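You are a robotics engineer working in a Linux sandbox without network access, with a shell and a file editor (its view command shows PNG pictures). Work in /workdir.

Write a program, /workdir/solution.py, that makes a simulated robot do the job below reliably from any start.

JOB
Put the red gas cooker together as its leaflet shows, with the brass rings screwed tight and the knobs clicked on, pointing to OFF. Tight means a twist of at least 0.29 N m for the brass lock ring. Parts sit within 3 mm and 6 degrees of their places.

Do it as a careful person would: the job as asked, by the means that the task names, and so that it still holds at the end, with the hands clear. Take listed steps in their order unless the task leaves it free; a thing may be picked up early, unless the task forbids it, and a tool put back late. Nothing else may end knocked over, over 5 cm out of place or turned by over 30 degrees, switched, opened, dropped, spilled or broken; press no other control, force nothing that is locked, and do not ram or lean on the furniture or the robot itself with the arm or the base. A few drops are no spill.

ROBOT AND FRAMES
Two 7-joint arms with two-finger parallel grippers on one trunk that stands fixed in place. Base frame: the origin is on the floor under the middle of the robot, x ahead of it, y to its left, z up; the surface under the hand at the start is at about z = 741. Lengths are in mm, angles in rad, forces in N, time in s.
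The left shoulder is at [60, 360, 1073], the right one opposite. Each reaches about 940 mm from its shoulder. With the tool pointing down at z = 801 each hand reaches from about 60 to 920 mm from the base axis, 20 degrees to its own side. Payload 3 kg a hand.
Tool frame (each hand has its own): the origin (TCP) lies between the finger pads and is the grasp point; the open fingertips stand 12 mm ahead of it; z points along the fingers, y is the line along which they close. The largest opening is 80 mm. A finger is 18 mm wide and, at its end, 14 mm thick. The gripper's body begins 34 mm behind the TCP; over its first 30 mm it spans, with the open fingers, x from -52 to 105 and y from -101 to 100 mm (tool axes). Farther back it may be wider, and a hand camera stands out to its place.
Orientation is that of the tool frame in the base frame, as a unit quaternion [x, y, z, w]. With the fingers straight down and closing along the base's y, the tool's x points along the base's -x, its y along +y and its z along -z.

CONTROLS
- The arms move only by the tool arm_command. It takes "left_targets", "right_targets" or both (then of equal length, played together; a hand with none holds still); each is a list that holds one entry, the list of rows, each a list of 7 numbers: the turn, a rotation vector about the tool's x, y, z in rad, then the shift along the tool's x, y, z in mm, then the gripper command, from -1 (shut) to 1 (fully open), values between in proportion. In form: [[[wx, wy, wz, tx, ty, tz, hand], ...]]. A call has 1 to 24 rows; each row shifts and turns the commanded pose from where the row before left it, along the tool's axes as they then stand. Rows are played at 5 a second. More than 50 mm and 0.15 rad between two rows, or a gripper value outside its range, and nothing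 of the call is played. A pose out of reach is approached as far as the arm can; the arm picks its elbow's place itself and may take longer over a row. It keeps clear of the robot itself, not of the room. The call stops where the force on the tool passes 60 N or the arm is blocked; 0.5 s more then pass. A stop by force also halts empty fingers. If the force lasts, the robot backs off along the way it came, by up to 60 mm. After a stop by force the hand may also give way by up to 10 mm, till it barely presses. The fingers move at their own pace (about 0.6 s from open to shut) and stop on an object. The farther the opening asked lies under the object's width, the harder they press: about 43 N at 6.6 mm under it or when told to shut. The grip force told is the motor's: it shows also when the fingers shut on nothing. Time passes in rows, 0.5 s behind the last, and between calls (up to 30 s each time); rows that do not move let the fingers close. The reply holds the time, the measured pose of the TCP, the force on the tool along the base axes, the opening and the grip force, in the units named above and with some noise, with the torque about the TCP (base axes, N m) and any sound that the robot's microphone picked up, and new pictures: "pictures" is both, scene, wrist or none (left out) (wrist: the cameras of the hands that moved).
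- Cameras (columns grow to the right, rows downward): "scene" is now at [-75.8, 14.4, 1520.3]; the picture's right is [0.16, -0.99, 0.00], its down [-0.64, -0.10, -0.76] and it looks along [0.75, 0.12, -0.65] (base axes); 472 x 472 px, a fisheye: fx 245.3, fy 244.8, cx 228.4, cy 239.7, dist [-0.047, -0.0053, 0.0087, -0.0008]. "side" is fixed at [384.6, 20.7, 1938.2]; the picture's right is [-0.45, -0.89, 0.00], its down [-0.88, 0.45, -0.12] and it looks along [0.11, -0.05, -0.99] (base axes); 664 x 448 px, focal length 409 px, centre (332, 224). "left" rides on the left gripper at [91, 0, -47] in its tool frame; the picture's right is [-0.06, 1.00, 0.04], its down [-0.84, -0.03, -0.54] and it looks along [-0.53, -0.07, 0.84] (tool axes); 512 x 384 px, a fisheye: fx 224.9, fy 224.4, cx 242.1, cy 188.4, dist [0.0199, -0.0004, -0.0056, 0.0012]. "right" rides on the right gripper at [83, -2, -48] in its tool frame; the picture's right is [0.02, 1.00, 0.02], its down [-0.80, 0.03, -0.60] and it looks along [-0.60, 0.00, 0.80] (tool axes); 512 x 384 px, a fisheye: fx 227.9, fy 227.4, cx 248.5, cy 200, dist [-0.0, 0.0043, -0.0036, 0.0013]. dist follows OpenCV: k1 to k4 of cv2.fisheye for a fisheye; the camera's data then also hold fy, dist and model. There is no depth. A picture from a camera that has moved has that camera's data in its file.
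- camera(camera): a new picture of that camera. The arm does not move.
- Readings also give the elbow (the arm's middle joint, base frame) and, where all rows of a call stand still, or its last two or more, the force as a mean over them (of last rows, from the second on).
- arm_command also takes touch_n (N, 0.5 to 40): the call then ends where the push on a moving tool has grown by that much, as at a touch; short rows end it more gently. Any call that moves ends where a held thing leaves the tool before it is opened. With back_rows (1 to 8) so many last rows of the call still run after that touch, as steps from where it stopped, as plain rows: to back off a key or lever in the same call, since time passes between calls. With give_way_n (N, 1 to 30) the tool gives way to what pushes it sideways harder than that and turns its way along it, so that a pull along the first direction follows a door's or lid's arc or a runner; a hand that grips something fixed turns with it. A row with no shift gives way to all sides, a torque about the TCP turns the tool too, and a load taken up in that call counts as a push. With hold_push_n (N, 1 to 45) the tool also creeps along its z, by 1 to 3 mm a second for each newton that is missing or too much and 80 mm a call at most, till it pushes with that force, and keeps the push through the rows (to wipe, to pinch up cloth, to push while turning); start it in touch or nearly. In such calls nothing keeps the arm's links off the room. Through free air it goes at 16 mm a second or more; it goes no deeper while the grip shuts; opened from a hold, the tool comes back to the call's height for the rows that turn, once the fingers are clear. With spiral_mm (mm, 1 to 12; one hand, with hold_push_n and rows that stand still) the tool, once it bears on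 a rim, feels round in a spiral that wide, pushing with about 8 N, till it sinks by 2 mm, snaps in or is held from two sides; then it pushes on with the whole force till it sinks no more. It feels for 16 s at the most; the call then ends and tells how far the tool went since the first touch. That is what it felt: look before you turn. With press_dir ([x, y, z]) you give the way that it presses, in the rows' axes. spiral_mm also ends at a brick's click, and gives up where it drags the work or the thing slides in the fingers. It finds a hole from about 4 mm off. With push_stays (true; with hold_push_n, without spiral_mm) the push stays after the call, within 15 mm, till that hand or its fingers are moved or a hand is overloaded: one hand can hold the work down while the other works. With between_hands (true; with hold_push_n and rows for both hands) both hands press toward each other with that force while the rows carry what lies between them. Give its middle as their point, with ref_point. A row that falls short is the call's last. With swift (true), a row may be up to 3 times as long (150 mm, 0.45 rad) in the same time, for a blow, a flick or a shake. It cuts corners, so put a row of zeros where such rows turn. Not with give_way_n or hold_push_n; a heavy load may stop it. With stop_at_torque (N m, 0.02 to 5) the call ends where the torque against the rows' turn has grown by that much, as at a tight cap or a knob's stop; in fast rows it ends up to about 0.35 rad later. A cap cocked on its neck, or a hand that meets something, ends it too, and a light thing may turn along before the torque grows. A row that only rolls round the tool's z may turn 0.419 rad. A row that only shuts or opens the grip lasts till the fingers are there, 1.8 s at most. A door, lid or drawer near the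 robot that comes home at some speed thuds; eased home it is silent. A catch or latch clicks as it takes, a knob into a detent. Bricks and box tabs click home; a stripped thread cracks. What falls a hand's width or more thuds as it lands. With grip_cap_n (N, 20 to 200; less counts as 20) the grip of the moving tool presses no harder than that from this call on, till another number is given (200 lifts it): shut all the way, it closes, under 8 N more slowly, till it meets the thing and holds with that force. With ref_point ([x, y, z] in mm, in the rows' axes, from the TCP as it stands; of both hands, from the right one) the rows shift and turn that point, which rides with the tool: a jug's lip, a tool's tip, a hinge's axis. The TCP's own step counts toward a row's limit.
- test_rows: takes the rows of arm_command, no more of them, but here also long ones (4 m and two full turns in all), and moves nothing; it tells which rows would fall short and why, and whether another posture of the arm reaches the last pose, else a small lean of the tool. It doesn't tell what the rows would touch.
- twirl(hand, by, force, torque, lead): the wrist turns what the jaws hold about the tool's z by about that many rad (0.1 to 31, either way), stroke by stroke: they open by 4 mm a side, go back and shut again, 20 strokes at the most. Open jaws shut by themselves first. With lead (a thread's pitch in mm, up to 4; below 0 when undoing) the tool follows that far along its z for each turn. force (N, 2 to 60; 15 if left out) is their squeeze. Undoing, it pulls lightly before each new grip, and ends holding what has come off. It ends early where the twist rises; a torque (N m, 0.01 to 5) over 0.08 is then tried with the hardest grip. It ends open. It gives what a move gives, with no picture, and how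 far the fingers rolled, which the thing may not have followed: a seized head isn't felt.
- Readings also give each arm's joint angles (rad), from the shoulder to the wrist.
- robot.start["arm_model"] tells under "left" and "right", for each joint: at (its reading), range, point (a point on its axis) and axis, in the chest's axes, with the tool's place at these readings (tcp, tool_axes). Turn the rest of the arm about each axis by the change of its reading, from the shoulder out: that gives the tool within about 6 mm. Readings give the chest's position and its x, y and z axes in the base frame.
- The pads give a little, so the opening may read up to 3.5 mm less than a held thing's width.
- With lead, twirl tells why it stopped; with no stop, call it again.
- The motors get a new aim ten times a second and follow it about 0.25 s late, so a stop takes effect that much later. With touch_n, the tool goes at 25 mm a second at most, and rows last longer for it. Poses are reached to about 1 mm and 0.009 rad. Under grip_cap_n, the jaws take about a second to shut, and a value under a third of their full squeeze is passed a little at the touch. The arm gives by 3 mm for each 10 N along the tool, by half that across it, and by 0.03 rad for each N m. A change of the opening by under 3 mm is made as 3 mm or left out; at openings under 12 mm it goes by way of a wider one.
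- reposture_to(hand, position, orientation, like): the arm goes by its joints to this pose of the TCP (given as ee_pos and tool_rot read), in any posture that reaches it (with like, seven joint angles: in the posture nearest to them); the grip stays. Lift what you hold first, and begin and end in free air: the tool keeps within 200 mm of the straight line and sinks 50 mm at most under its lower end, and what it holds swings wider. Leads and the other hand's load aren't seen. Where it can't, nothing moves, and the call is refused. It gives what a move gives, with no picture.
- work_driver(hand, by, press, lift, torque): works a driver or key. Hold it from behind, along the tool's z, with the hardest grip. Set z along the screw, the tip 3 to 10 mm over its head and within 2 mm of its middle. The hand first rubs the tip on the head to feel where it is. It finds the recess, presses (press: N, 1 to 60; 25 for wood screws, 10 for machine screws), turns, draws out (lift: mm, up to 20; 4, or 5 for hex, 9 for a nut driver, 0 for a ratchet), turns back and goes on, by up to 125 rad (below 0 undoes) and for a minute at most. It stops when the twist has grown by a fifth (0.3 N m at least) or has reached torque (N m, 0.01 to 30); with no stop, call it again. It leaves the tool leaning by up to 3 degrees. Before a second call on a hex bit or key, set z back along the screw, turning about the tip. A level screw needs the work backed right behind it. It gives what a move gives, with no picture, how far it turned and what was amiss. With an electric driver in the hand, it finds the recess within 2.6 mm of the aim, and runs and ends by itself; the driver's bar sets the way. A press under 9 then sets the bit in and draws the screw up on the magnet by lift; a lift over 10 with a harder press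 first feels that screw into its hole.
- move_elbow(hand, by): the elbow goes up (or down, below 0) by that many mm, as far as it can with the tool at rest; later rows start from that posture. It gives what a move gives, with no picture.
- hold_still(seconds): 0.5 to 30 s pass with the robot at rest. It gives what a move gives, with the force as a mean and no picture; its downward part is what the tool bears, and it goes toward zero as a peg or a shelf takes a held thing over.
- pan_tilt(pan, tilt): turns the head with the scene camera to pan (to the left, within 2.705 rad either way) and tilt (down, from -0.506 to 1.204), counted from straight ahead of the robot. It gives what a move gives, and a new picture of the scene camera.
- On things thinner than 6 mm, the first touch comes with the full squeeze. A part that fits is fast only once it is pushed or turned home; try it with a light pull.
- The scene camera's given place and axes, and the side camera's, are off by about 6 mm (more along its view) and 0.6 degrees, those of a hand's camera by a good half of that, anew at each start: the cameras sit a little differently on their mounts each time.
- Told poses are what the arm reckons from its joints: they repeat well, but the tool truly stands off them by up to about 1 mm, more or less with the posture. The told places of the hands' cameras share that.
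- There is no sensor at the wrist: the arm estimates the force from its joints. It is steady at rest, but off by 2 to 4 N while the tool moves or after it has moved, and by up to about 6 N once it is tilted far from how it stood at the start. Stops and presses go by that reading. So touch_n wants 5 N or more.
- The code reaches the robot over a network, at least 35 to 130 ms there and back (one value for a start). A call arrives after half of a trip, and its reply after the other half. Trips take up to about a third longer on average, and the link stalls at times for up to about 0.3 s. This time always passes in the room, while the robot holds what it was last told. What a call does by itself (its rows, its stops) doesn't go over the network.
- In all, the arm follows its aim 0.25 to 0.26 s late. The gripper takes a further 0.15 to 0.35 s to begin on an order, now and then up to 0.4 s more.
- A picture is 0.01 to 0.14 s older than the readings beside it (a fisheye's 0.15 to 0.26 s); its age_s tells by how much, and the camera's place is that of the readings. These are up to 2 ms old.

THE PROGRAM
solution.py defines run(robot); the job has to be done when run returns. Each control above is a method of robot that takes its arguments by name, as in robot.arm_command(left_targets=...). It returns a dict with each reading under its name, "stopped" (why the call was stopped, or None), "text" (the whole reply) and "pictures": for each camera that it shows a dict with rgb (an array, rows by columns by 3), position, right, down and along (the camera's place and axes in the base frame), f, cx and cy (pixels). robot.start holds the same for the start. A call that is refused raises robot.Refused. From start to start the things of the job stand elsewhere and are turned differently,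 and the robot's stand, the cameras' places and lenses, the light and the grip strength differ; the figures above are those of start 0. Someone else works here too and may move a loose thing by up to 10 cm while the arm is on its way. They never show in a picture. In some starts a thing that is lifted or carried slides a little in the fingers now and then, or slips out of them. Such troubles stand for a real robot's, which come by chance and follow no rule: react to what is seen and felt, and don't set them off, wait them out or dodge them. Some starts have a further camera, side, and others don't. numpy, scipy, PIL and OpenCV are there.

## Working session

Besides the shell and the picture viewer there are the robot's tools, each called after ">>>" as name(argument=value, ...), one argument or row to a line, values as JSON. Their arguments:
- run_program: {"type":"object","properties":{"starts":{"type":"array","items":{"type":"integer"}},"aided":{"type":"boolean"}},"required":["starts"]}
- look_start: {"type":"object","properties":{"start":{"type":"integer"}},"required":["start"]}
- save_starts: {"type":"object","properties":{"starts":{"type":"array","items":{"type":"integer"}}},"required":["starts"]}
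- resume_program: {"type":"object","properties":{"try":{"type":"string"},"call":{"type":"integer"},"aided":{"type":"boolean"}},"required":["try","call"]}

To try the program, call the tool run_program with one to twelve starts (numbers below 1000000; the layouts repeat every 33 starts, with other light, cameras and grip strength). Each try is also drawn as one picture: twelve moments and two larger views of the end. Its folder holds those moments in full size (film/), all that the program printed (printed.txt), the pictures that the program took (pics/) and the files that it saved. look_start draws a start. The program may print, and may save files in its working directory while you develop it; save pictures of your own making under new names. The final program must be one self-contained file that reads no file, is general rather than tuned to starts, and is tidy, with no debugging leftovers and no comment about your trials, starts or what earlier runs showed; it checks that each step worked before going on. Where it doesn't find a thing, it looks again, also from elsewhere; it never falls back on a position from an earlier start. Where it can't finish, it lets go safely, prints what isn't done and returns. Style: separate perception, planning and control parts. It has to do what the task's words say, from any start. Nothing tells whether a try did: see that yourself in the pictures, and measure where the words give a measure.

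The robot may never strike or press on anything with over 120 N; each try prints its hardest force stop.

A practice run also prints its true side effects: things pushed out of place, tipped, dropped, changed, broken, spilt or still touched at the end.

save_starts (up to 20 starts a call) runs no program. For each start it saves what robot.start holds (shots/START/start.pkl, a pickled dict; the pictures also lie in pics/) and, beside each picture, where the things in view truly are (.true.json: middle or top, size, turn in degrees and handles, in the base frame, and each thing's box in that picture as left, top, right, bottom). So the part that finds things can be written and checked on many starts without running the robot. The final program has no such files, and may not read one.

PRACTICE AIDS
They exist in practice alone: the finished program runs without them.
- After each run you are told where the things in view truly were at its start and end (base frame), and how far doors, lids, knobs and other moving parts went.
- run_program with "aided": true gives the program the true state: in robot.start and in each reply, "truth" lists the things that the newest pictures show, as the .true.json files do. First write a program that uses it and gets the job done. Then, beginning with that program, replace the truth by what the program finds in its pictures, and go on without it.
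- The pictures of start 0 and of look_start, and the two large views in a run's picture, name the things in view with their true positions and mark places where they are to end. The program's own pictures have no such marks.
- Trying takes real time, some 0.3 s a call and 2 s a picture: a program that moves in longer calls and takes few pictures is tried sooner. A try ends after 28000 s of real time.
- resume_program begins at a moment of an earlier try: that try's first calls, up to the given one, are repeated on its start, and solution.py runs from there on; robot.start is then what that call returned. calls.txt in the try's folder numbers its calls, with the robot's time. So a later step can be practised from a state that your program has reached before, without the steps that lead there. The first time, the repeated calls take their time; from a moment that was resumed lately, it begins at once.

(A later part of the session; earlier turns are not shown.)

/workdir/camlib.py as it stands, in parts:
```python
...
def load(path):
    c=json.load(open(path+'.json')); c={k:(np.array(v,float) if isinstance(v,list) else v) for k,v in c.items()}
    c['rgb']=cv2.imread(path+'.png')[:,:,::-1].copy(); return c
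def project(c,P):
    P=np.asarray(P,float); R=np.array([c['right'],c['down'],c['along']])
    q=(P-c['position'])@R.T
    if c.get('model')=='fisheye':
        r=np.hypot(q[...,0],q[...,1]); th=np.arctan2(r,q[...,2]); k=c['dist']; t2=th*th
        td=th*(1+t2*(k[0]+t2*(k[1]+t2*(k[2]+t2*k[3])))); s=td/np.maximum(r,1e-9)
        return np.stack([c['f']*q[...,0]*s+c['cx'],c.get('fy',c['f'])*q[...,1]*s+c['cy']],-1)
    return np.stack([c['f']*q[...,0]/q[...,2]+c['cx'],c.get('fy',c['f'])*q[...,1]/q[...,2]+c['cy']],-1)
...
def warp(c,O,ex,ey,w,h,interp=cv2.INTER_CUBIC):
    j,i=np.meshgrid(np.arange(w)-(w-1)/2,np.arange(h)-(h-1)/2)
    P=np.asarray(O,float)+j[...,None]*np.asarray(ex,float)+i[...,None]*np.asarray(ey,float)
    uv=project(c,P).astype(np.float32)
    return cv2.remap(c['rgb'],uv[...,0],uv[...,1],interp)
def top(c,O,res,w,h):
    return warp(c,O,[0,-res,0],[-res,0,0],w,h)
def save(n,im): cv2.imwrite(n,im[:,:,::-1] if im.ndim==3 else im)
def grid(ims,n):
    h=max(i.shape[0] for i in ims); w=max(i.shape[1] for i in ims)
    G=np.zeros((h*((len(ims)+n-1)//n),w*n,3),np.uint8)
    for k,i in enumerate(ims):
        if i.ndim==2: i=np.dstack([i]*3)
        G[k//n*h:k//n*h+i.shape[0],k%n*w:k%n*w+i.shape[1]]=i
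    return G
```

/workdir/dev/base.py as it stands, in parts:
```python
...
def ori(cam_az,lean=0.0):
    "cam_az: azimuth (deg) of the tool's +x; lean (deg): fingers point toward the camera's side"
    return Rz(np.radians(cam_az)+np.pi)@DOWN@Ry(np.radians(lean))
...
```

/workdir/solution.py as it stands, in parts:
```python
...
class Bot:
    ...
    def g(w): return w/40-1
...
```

View /workdir/v/a.png

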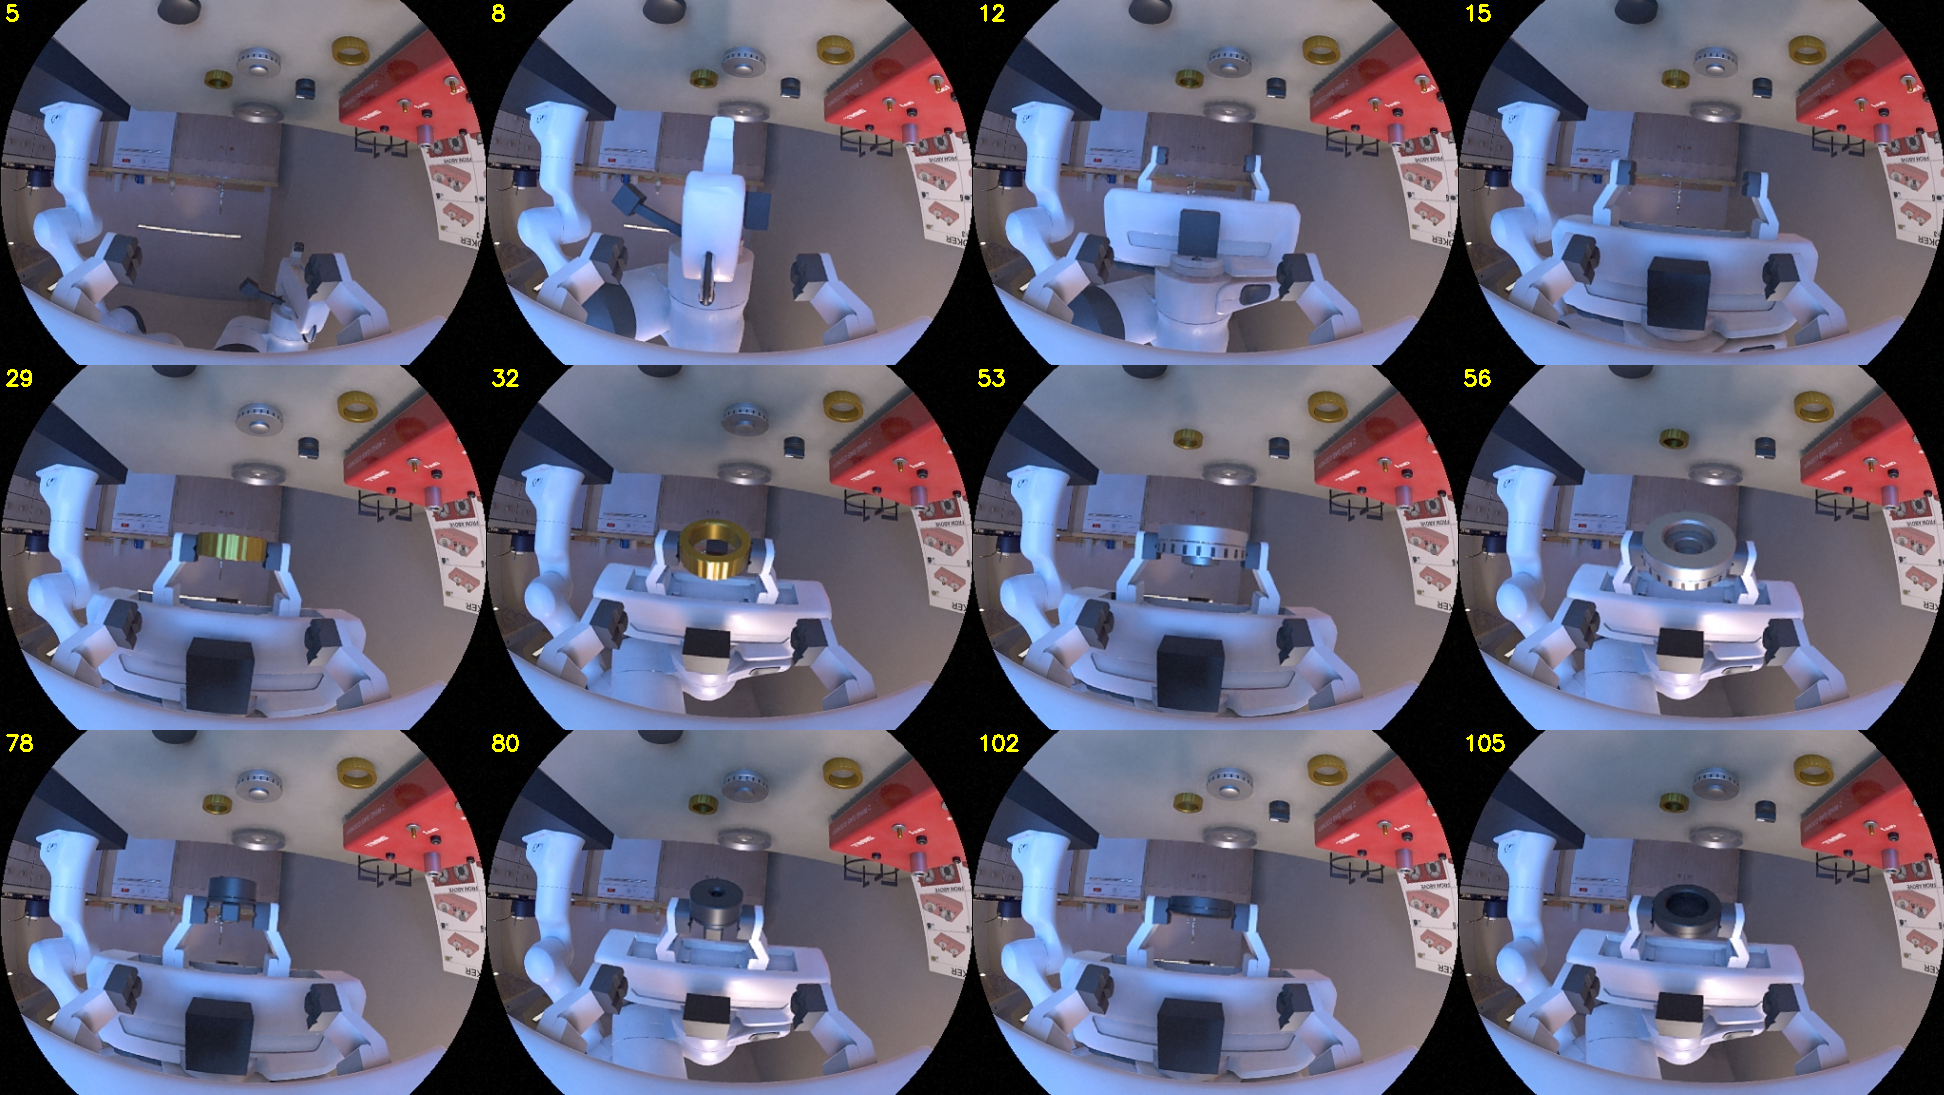

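View /workdir/v/b.png

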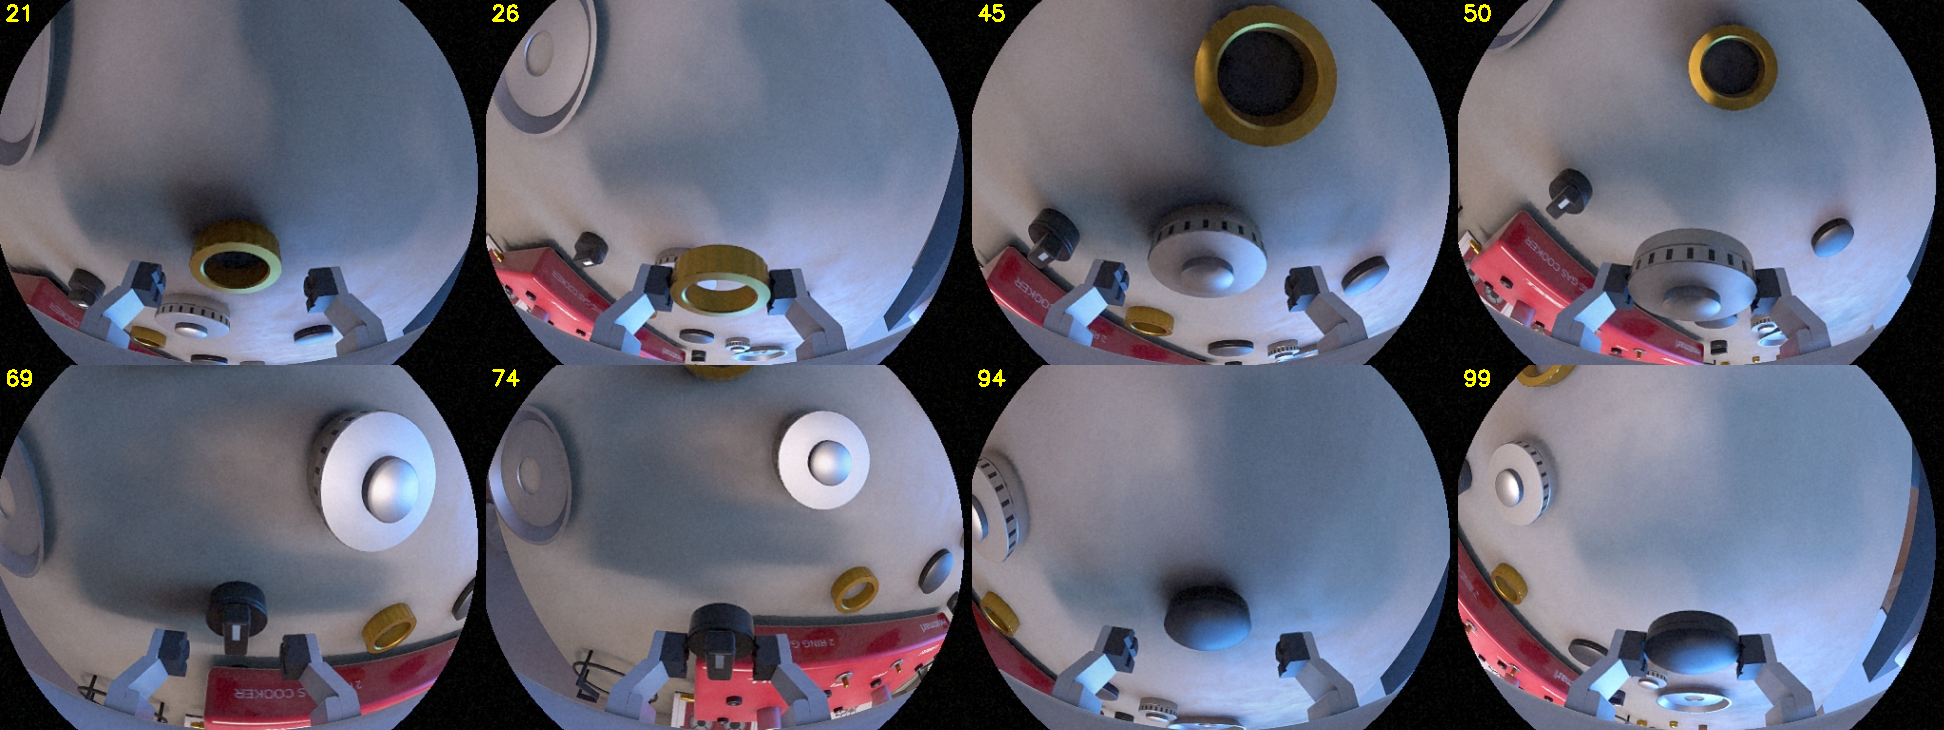

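```bash
cd /workdir; cat >> camlib.py <<'E'
def gam(im,g=0.6): return (255*(im/255.)**g).astype(np.uint8)
def ruled(im,res,step=10):
    im=im.copy(); h,w=im.shape[:2]; o=im.copy()
    for k in range(-30,31):
        x=int(round((w-1)/2+k*step/res)); y=int(round((h-1)/2+k*step/res))
        cv2.line(o,(x,0),(x,h),(0,255,0),1); cv2.line(o,(0,y),(w,y),(0,255,0),1)
    im=cv2.addWeighted(im,0.75,o,0.25,0)
    for k in range(-30,31):
        x=int(round((w-1)/2+k*step/res)); y=int(round((h-1)/2+k*step/res))
        cv2.putText(im,str(k*step),(x+2,12),0,0.4,(255,255,0),1); cv2.putText(im,str(-k*step),(2,y-2),0,0.4,(255,255,0),1)
    return im
E
python3 -c "
from camlib import *
exec(open('dev/base.py').read())
d='runs/005_start2/pics/'
ims=[]
for n,m in [(29,32),(53,56),(78,80),(102,105)]:
    c=load(d+'%03d_left'%n); ims.append(ruled(gam(warp(c,[520,-20,914.4-5],[0.17,0,0],[0,0,-0.17],480,400)),0.17))
R=ori(270,-40)
for m,dz in [(32,13.4),(56,17.4),(80,24.4),(105,13.4)]:
    c=load(d+'%03d_left'%m); ims.append(ruled(gam(warp(c,np.array([520,-20,914.4])+R[:,2]*dz,R[:,1]*0.17,R[:,0]*0.17,480,400)),0.17))
c=load(d+'008_left'); ims.append(ruled(gam(warp(c,[520-30,-80,869.4+50],[0.4,0,0],[0,0,-0.4],480,400),0.9),0.4,20))
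for n,p in [(21,[480,-184,753.6]),(69,[538,-119,757.6]),(74,[616,-169,766.6+60])]:
    c=load(d+'%03d_right'%n); ims.append(ruled(gam(top(c,p,0.17,480,400)),0.17))
save('v/a.png',grid(ims,4))
"
```

```text
(no output)
```

View /workdir/v/a.png

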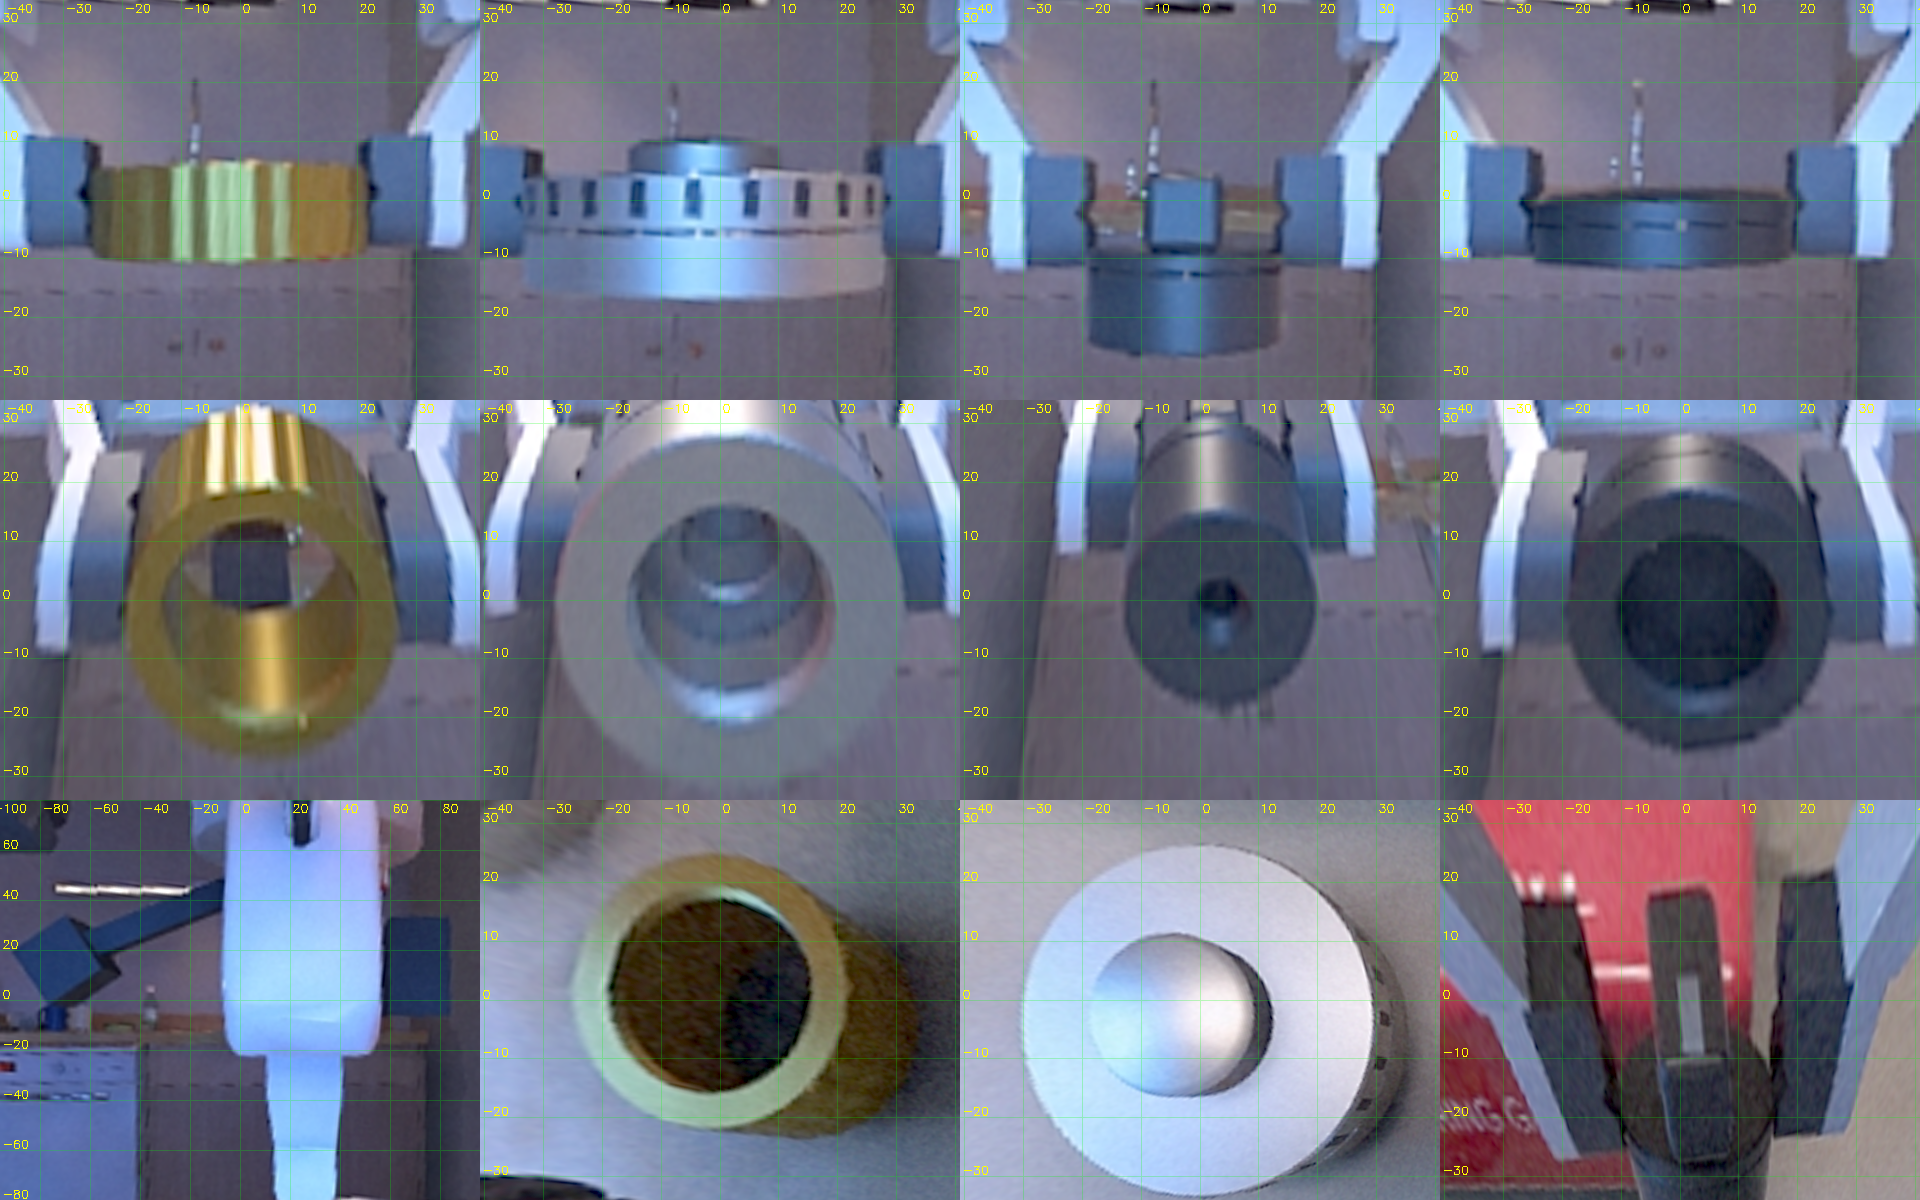

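```bash
cd /workdir; python3 -c "
from camlib import *
d='runs/004_start2/pics/'
c=load(d+'010_right'); a=ruled(gam(top(c,[779,-4,791.6],0.2,1900,1100),0.8),0.2)
save('v/a.png',a)
ims=[]
c=load(d+'070_right'); ims.append(ruled(gam(top(c,[873,-315,802.6],0.28,640,640),0.7),0.28))
ims.append(ruled(gam(top(c,[873,-315,760],0.28,640,640),0.7),0.28))
c=load(d+'059_right'); ims.append(ruled(gam(top(c,[558,-332,753.6],0.22,640,640),0.7),0.22))
c=load(d+'045_right'); ims.append(ruled(gam(top(c,[616,-169,766.6],0.08,640,500),0.5),0.08,5))
c=load(d+'028_right'); u=np.array([873,-315,0])-c['position'];u[2]=0;u/=np.linalg.norm(u); ims.append(ruled(gam(warp(c,[873,-315,770],np.array([u[1],-u[0],0])*0.3,[0,0,-0.3],640,500),0.7),0.3))
c=load(d+'038_right'); u=np.array([873,-315,0])-c['position'];u[2]=0;u/=np.linalg.norm(u)
c=load('runs/005_start2/pics/005_left'); u=np.array([873,-315,0])-c['position'];u[2]=0;u/=np.linalg.norm(u); ims.append(ruled(gam(warp(c,[873,-315,770],np.array([u[1],-u[0],0])*0.3,[0,0,-0.3],640,500),0.7),0.3))
save('v/b.png',grid(ims,3))
"
```

```text
(no output)
```

View /workdir/v/a.png

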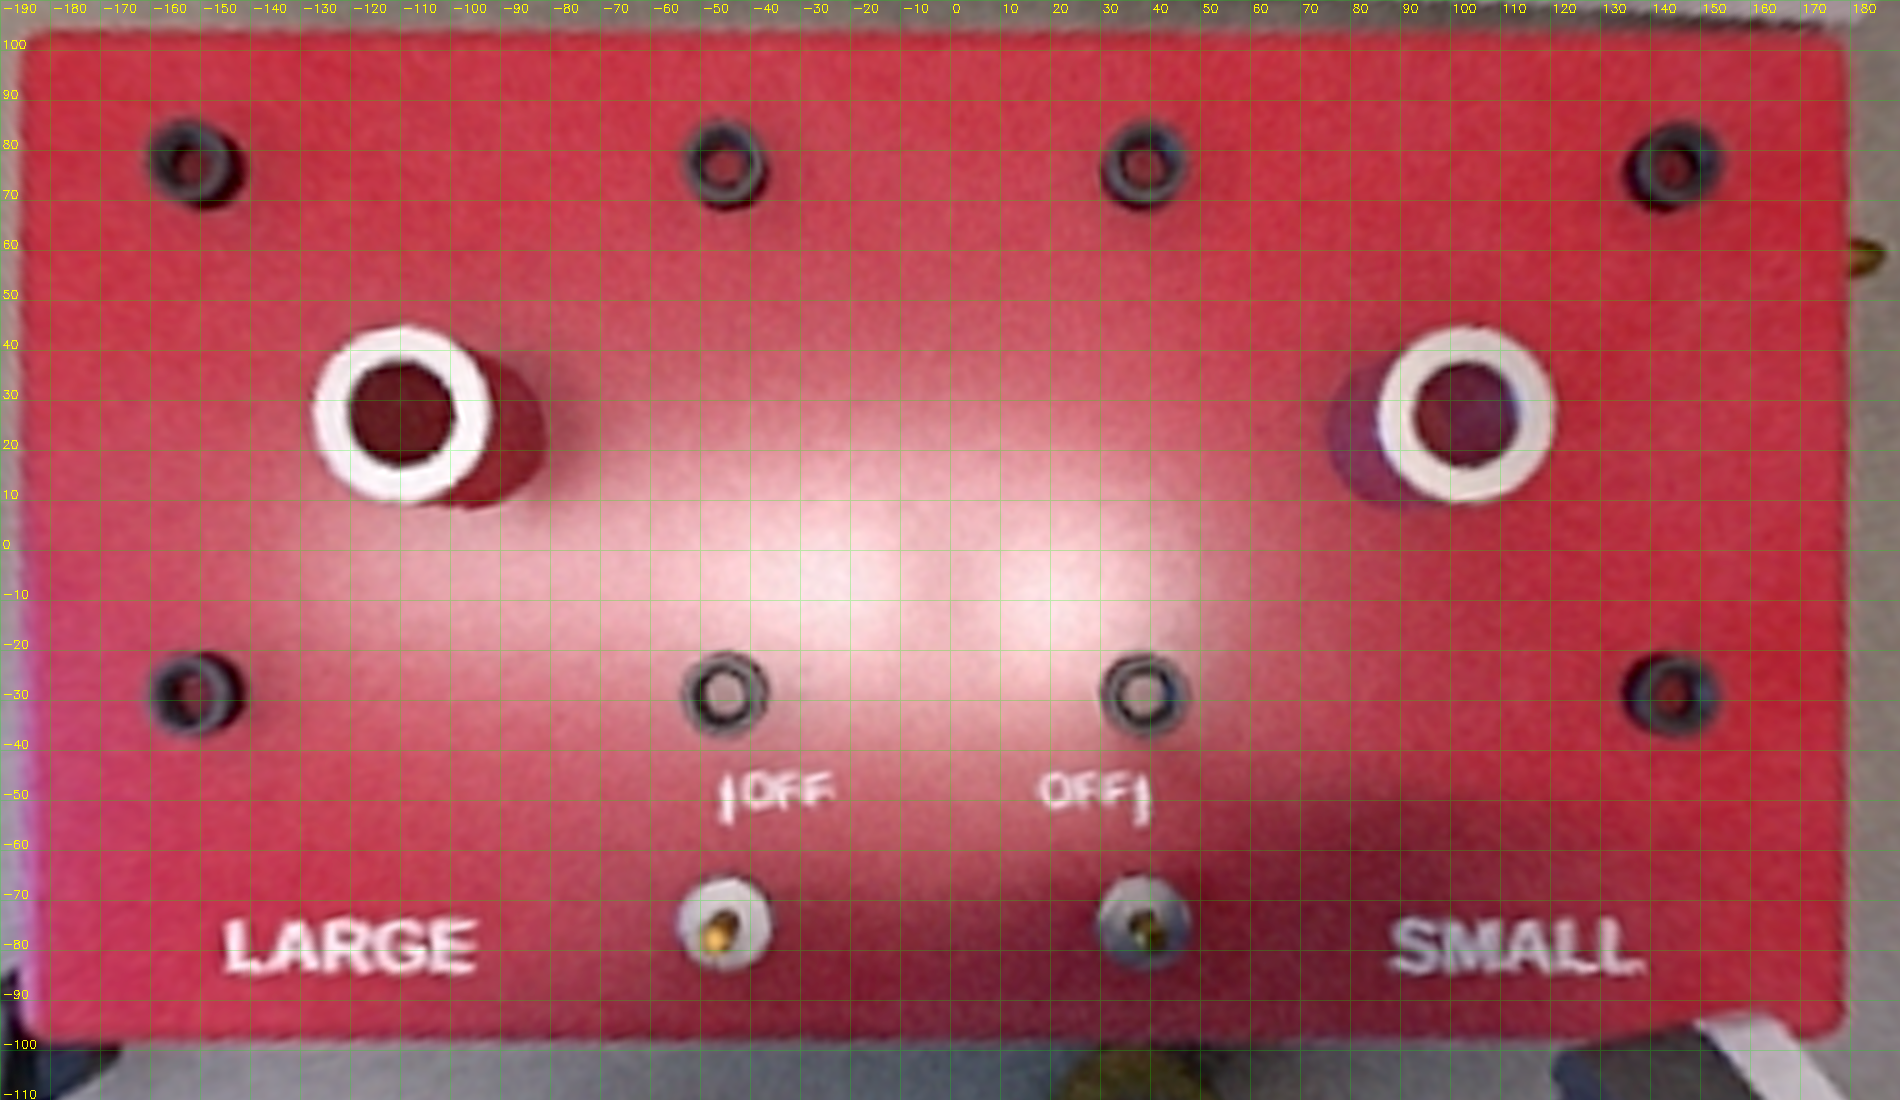

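View /workdir/v/b.png

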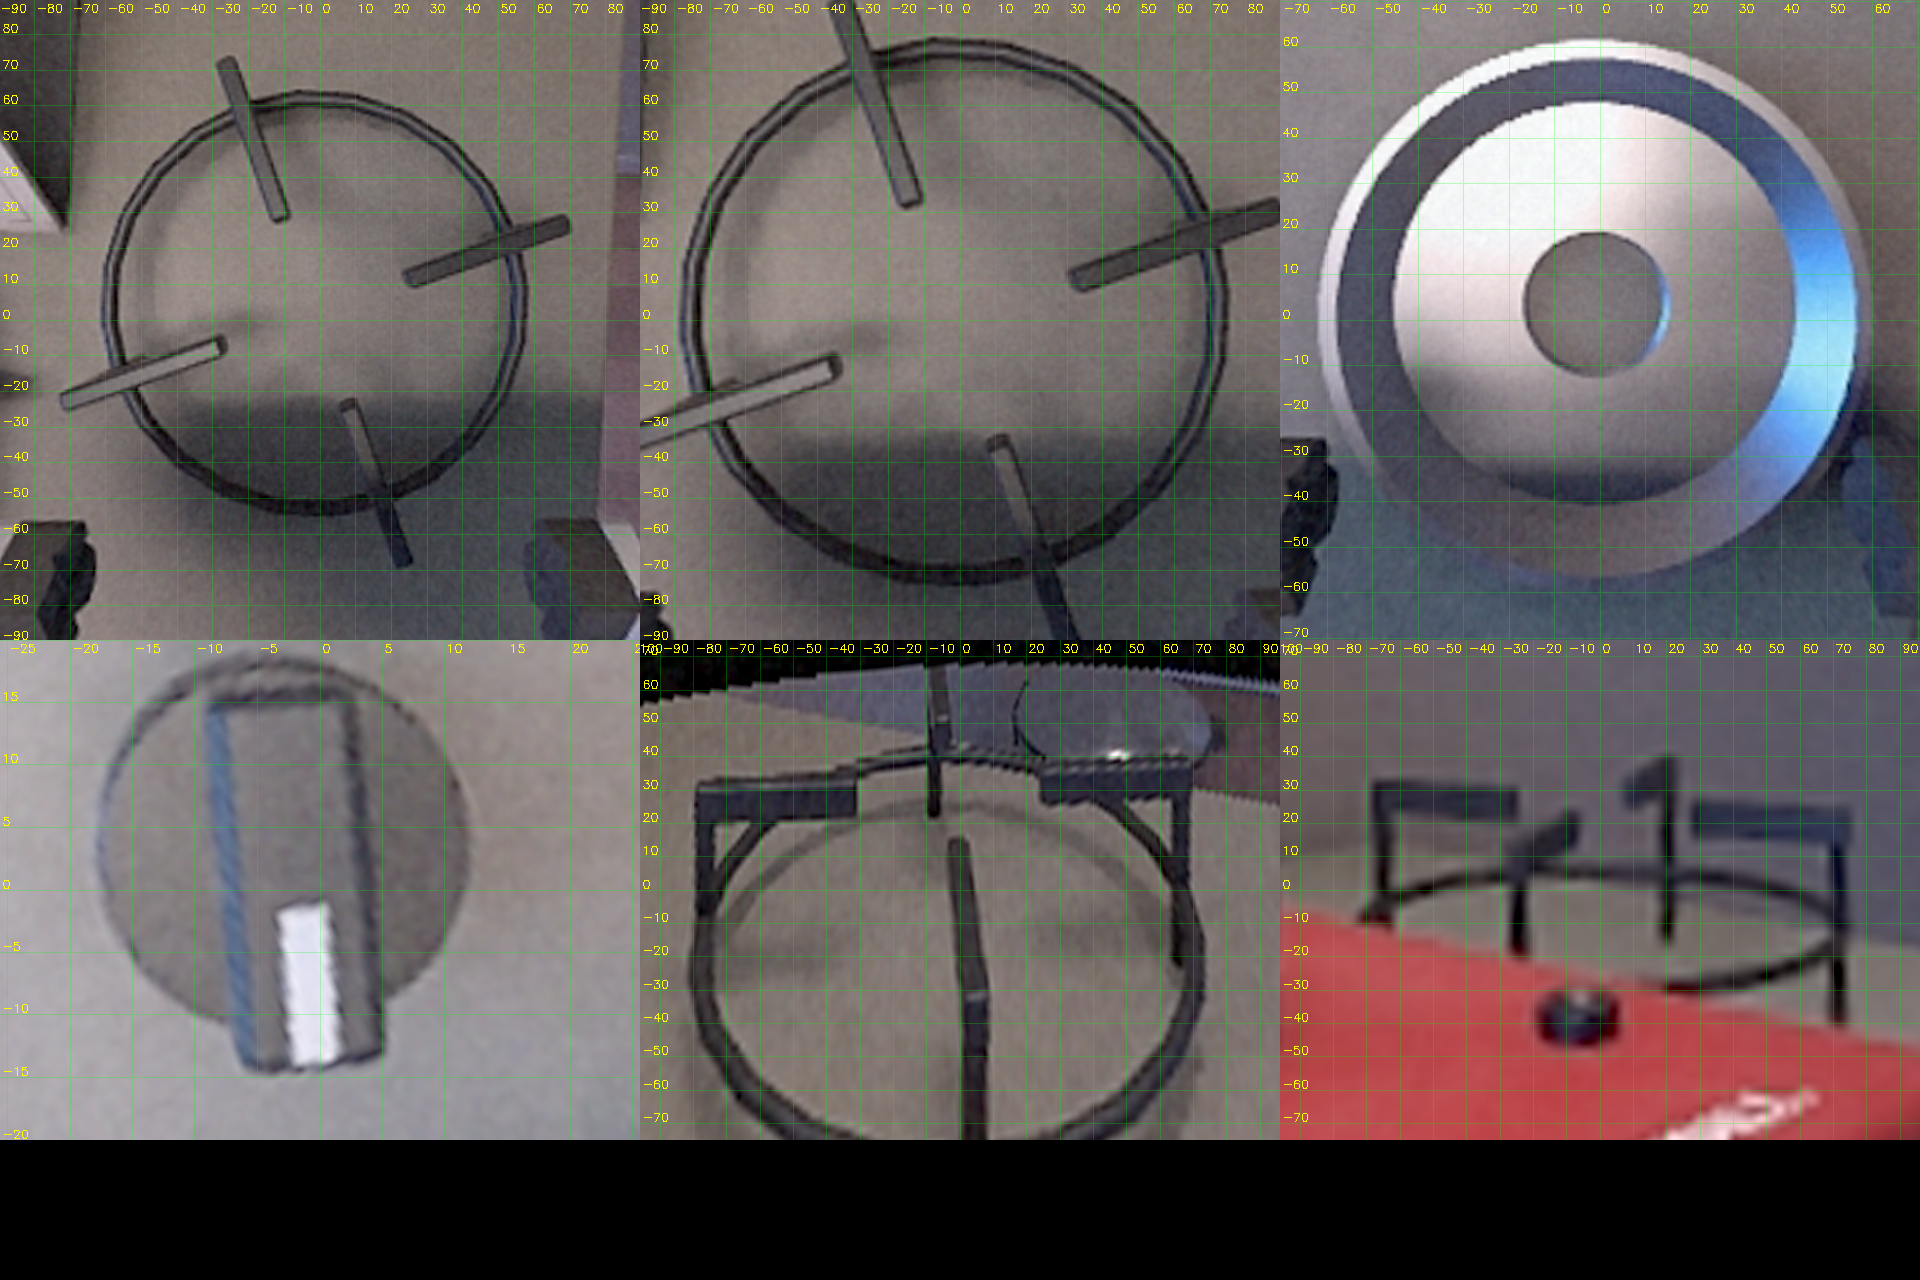

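```bash
cd /workdir; cat > dev/measure.py <<'E'
import sys; sys.path.insert(0,'.')
from camlib import *
from scipy.spatial.transform import Rotation as Rot
from scipy.optimize import least_squares
from scipy.ndimage import map_coordinates
def corr(c,x):
    R=np.array([c['right'],c['down'],c['along']]); U,_,V=np.linalg.svd(R); R=U@V
    R2=Rot.from_rotvec(x[3:6]*0.01).as_matrix()@R; d=dict(c); d['position']=c['position']+x[:3]@R; d['right'],d['down'],d['along']=R2; return d
def circ(cx,cy,z,r,n): 
    a=np.arange(n)*2*np.pi/n; return np.c_[cx+r*np.cos(a),cy+r*np.sin(a),np.full(n,z)],np.c_[-np.sin(a),np.cos(a),0*a]
def search(c,P,T,rng):
    uv=project(c,P); t=project(c,P+0.1*T)-uv; t/=np.linalg.norm(t,axis=1,keepdims=True); n=np.c_[t[:,1],-t[:,0]]
    s=np.arange(-rng-0.5,rng+0.51,0.25); q=(uv[:,None]+s[None,:,None]*n[:,None]).astype(np.float32)
    v=cv2.remap(c['sm'],q[...,0],q[...,1],cv2.INTER_CUBIC); g=np.linalg.norm(v[:,4:]-v[:,:-4],axis=2); s=s[2:-2]
    k=g.argmax(1); ok=(k>0)&(k<len(s)-1)&(g.max(1)>8); k=np.clip(k,1,len(s)-2); i=np.arange(len(k))
    a,b,d=g[i,k-1],g[i,k],g[i,k+1]; off=s[k]+0.25*0.5*(a-d)/np.minimum(a-2*b+d,-1e-6)
    ok&=(uv[:,1]>4)&(uv[:,1]<275)&(np.hypot(uv[:,0]-c['cx'],uv[:,1]-c['cy'])<240)
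    return uv+off[:,None]*n,n,ok
def fit(names,model,p0,sig,cal=np.zeros(6),calsig=3,out='v/a.png',viewsig=0.3):
    cs=[load(n) for n in names]
    for c in cs: c['sm']=cv2.GaussianBlur(c['rgb'].astype(np.float32),(0,0),0.6)
    keys=list(p0); x0=np.r_[cal,[p0[k] for k in keys],np.zeros(3*len(cs))]; sg=np.r_[[calsig]*3,[calsig/5]*3,[sig.get(k,3) for k in keys],[viewsig]*3*len(cs)]; x=x0.copy(); m=6+len(keys)
    def view(x,i):
        c=corr(cs[i],x); c['position']=c['position']+x[m+3*i:m+3*i+3]; return c
    for rng in [7,5,3,2,1.5,1.5,1.2]:
        obs=[]
        P,T,mode=model(dict(zip(keys,x[6:m])))
        for i in range(len(cs)):
            c=view(x,i); out_=np.c_[T[:,1],-T[:,0]]; near=((c['position']-P)[:,:2]*out_).sum(1)>0
            e,n,ok=search(c,P,T,rng); ok&=(mode==0)|((mode==1)&near)|((mode==-1)&~near); obs.append((e,n,ok))
        def res(x):
            P,T,_=model(dict(zip(keys,x[6:m])))
            r=np.concatenate([((project(view(x,i),P[ok])-e[ok])*n[ok]).sum(1) for i,(e,n,ok) in enumerate(obs)]); s=rng/5
            return np.r_[np.sign(r)*s*np.sqrt(np.log1p((r/s)**2)),(x-x0)/sg*0.5]
        r=least_squares(res,x,max_nfev=15); x=r.x
    print('cal',x[:6].round(2),'rms',np.sqrt((r.fun**2).mean()).round(3),len(r.fun)); print({k:round(float(v),2) for k,v in zip(keys,x[6:m])}); print(x[m:].reshape(-1,3).round(2).tolist())
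    ims=[]
    for i,c in enumerate(cs):
        im=cv2.resize(gam(c['rgb']),None,fx=2,fy=2,interpolation=cv2.INTER_CUBIC)
        for u in project(view(x,i),P[obs[i][2]]): im[int(np.clip(round(u[1]*2+.5),0,767)),int(np.clip(round(u[0]*2+.5),0,1023))]=(0,255,0)
        ims.append(im)
    save(out,grid(ims[:4],2)); return x[:6]
def build(L,p):
    P=np.vstack([l[0][0] for l in L]); T=np.vstack([l[0][1] for l in L]); M=np.concatenate([np.full(len(l[0][0]),l[1]) for l in L])
    R=Rot.from_rotvec([0,0,np.radians(p.get('yaw',0))]).as_matrix(); return P@R.T+[p['x'],p['y'],p.get('z',739.6)],T@R.T,M
def cooker(p):
    L=[]
    for s in (-1,1):
        L+=[(circ(s*p['bx'],20,86,p['tr'],40),0),(circ(s*p['bx'],20,86,p['ti'],30),0),(circ(s*p['kx'],p['ky'],p['wz'],p['wr'],20),-1),(circ(s*p['kx'],p['ky'],p['top'],p['wr'],20),1),(circ(s*p['kx'],p['ky'],p['pz'],p['pr'],12),-1)]
        for a in (-1,1):
            for b in (-1,1): L+=[(circ(s*p['bx']+a*p['so'],20+b*p['so'],p['sz'],p['sr'],24),-1),(circ(s*p['bx']+a*p['so'],20+b*p['so'],p['top'],p['sr'],24),1)]
    return build(L,p)
if __name__=='__main__':
    d='runs/004_start2/pics/%03d_right'; e='runs/005_start2/pics/%03d_right'
    cal=fit([d%10,d%28,d%31,d%35,d%5,d%17,d%70,d%38,d%73,'shots/2/pics/000_right'],cooker,dict(x=779,y=-4,z=739.6,yaw=-90,bx=94,tr=15,ti=9,kx=42,ky=-76,wz=53,wr=9,top=52,pz=66,pr=2.7,so=52.3,sz=57,sr=8),{},cal=np.array([3.,2,0,0,0,0]))
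    fit([d%59,d%63,d%66],lambda p:build([(circ(0,0,p['h'],p['r'],80),-1),(circ(0,0,p['h'],p['r2'],80),0),(circ(0,0,p['h3'],p['r3'],80),-1),(circ(0,0,p['h4'],p['r4'],40),1)],p),dict(x=558,y=-332,h=14,r=59,r2=55,h3=2,r3=47,h4=2,r4=17),{},cal,0.01,'v/b.png')
    fit([d%52,d%56,e%69,e%74,e%45],lambda p:build([(circ(0,0,p['h'],p['r'],80),0),(circ(0,0,p['h0'],p['r'],80),1),(circ(0,0,p['h2'],p['r2'],40),-1)],p),dict(x=538,y=-119,h=18,h0=0,r=29,r2=12,h2=22),{},cal,0.01,'v/c.png',0.7)
    fit([d%38,d%42,d%52,d%56,d%45],lambda p:build([(circ(0,0,p['h'],p['r'],80),0),(circ(0,0,p['h0'],p['r'],80),1),(circ(0,0,p['h'],p['r2'],40),1)],p),dict(x=637,y=-50,h=14,h0=0,r=22.5,r2=16),{},cal,0.01,'v/c.png')
    fit([d%45,d%49,d%52,d%56,e%45,e%50,e%69],lambda p:build([(circ(0,0,p['h'],p['r'],80),-1),(circ(0,0,p['h0'],p['r'],80),1)],p),dict(x=616,y=-169,h=15,h0=0,r=16),{},cal,0.01,'v/c.png')
    fit([d%38,d%42,d%52,d%31,d%10,d%5],lambda p:build([(circ(0,0,p['h'],p['r'],80),-1),(circ(0,0,p['h0'],p['r'],80),1)],p),dict(x=613,y=74,h=10,h0=0,r=29),{},cal,0.01,'v/c.png')
E
python3 dev/measure.py
```

```text
cal [ 1.61  1.07  4.76  0.46 -0.08 -0.46] rms 0.202 2214
{'x': 779.34, 'y': -3.63, 'z': 738.97, 'yaw': -90.29, 'bx': 89.99, 'tr': 9.06, 'ti': 9.06, 'kx': 40.16, 'ky': -74.09, 'wz': 59.74, 'wr': 8.37, 'top': 57.13, 'pz': 64.56, 'pr': 3.08, 'so': 50.19, 'sz': 62.58, 'sr': 8.02}
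[[-0.09, -0.3, -0.18], [0.06, 0.02, -0.25], [-0.19, -0.05, -0.34], [0.13, 0.36, -0.0], [-0.05, -0.29, 0.19], [0.27, -0.11, -0.01], [-0.01, 0.08, 0.09], [-0.07, 0.2, 0.25], [0.01, 0.1, 0.13], [-0.06, -0.02, 0.12]]
cal [ 1.61  1.07  4.76  0.46 -0.08 -0.46] rms 0.166 481
{'x': 558.04, 'y': -332.45, 'h': 13.75, 'r': 55.43, 'r2': 55.41, 'h3': 2.26, 'r3': 46.62, 'h4': 2.48, 'r4': 16.96}
[[0.19, 0.15, 0.11], [-0.02, 0.08, -0.22], [-0.18, -0.22, 0.1]]
cal [ 1.61  1.07  4.76  0.46 -0.08 -0.46] rms 0.185 438
{'x': 537.82, 'y': -119.34, 'h': 17.94, 'h0': 0.15, 'r': 28.4, 'r2': 12.41, 'h2': 22.85}
[[-0.01, -0.03, 0.36], [-0.28, 0.18, 0.18], [0.11, -0.07, -0.16], [0.1, 0.38, -0.13], [0.09, -0.43, -0.31]]
cal [ 1.61  1.07  4.76  0.46 -0.08 -0.46] rms 0.175 599
{'x': 637.16, 'y': -50.38, 'h': 13.97, 'h0': -0.11, 'r': 22.02, 'r2': 16.61}
[[-0.08, -0.06, 0.12], [-0.02, -0.02, 0.07], [0.15, 0.08, 0.1], [-0.05, 0.15, -0.27], [0.0, -0.15, -0.02]]
cal [ 1.61  1.07  4.76  0.46 -0.08 -0.46] rms 0.214 475
{'x': 616.43, 'y': -168.58, 'h': 15.14, 'h0': 1.06, 'r': 15.84}
[[-0.1, 0.23, -0.17], [-0.27, 0.41, 0.34], [0.29, 0.09, 0.04], [-0.15, 0.13, -0.09], [-0.16, -0.24, -0.74], [0.7, -0.1, 0.9], [-0.31, -0.53, -0.28]]
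cal [ 1.61  1.07  4.76  0.46 -0.08 -0.46] rms 0.119 432
{'x': 612.82, 'y': 74.48, 'h': 9.09, 'h0': 0.06, 'r': 28.95}
[[0.06, 0.14, 0.04], [0.12, 0.15, -0.09], [-0.02, 0.04, 0.05], [-0.08, -0.26, -0.08], [-0.02, -0.22, -0.05], [-0.05, 0.14, 0.14]]
```

```bash
cd /workdir; sed -i 's/for rng in \[7,5,3,2,1.5,1.5,1.2\]/for rng in [2.5,2,1.5,1.5,1.2]/; s/bx=94,tr=15,ti=9,kx=42,ky=-76,wz=53,wr=9,top=52,pz=66,pr=2.7,so=52.3,sz=57,sr=8),{},cal=np.array(\[3.,2,0,0,0,0\])/bx=90,tr=15,ti=9,kx=40,ky=-74,wz=58,wr=9,top=56,pz=70,pr=2.7,so=50.2,sz=62,sr=8),{},cal=np.array([1.6,1,4.7,.46,-.08,-.46])/; s/yaw=-90,/yaw=-90.29,/' dev/measure.py; python3 dev/measure.py
```

```text
cal [ 1.69  1.08  4.82  0.47 -0.08 -0.43] rms 0.195 2208
{'x': 779.28, 'y': -3.71, 'z': 738.99, 'yaw': -90.27, 'bx': 90.0, 'tr': 14.75, 'ti': 9.07, 'kx': 40.07, 'ky': -74.06, 'wz': 59.86, 'wr': 8.36, 'top': 57.05, 'pz': 69.12, 'pr': 2.96, 'so': 50.19, 'sz': 62.54, 'sr': 8.01}
[[-0.12, -0.29, -0.09], [0.02, 0.02, -0.2], [-0.26, -0.05, -0.35], [0.13, 0.34, 0.07], [-0.05, -0.31, 0.17], [0.19, -0.08, -0.02], [0.04, 0.08, 0.08], [0.07, 0.19, 0.16], [0.04, 0.1, 0.13], [-0.05, -0.01, 0.06]]
cal [ 1.69  1.08  4.82  0.47 -0.08 -0.43] rms 0.169 470
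{'x': 558.11, 'y': -332.5, 'h': 13.81, 'r': 59.02, 'r2': 55.34, 'h3': 2.4, 'r3': 46.53, 'h4': 2.56, 'r4': 16.92}
[[0.17, 0.12, 0.09], [-0.02, 0.12, -0.18], [-0.15, -0.23, 0.08]]
cal [ 1.69  1.08  4.82  0.47 -0.08 -0.43] rms 0.182 436
{'x': 537.83, 'y': -119.35, 'h': 17.96, 'h0': 0.15, 'r': 28.38, 'r2': 12.41, 'h2': 22.83}
[[-0.04, 0.01, 0.34], [-0.31, 0.24, 0.22], [0.1, -0.11, -0.15], [0.09, 0.36, -0.16], [0.17, -0.49, -0.3]]
cal [ 1.69  1.08  4.82  0.47 -0.08 -0.43] rms 0.175 599
{'x': 637.15, 'y': -50.45, 'h': 13.93, 'h0': -0.14, 'r': 22.02, 'r2': 16.62}
[[-0.1, -0.04, 0.11], [-0.04, -0.01, 0.05], [0.17, 0.06, 0.1], [-0.03, 0.15, -0.27], [-0.0, -0.15, 0.0]]
cal [ 1.68  1.08  4.82  0.47 -0.08 -0.43] rms 0.219 475
{'x': 616.42, 'y': -168.58, 'h': 15.14, 'h0': 1.04, 'r': 15.83}
[[-0.13, 0.3, -0.17], [-0.29, 0.49, 0.35], [0.28, 0.12, 0.03], [-0.16, 0.17, -0.11], [-0.12, -0.32, -0.73], [0.75, -0.15, 0.9], [-0.32, -0.61, -0.28]]
cal [ 1.69  1.08  4.82  0.47 -0.08 -0.43] rms 0.12 432
{'x': 612.78, 'y': 74.4, 'h': 9.03, 'h0': -0.0, 'r': 28.95}
[[0.05, 0.14, 0.05], [0.14, 0.15, -0.11], [-0.02, 0.03, 0.05], [-0.09, -0.24, -0.07], [-0.04, -0.23, -0.05], [-0.04, 0.14, 0.13]]
```

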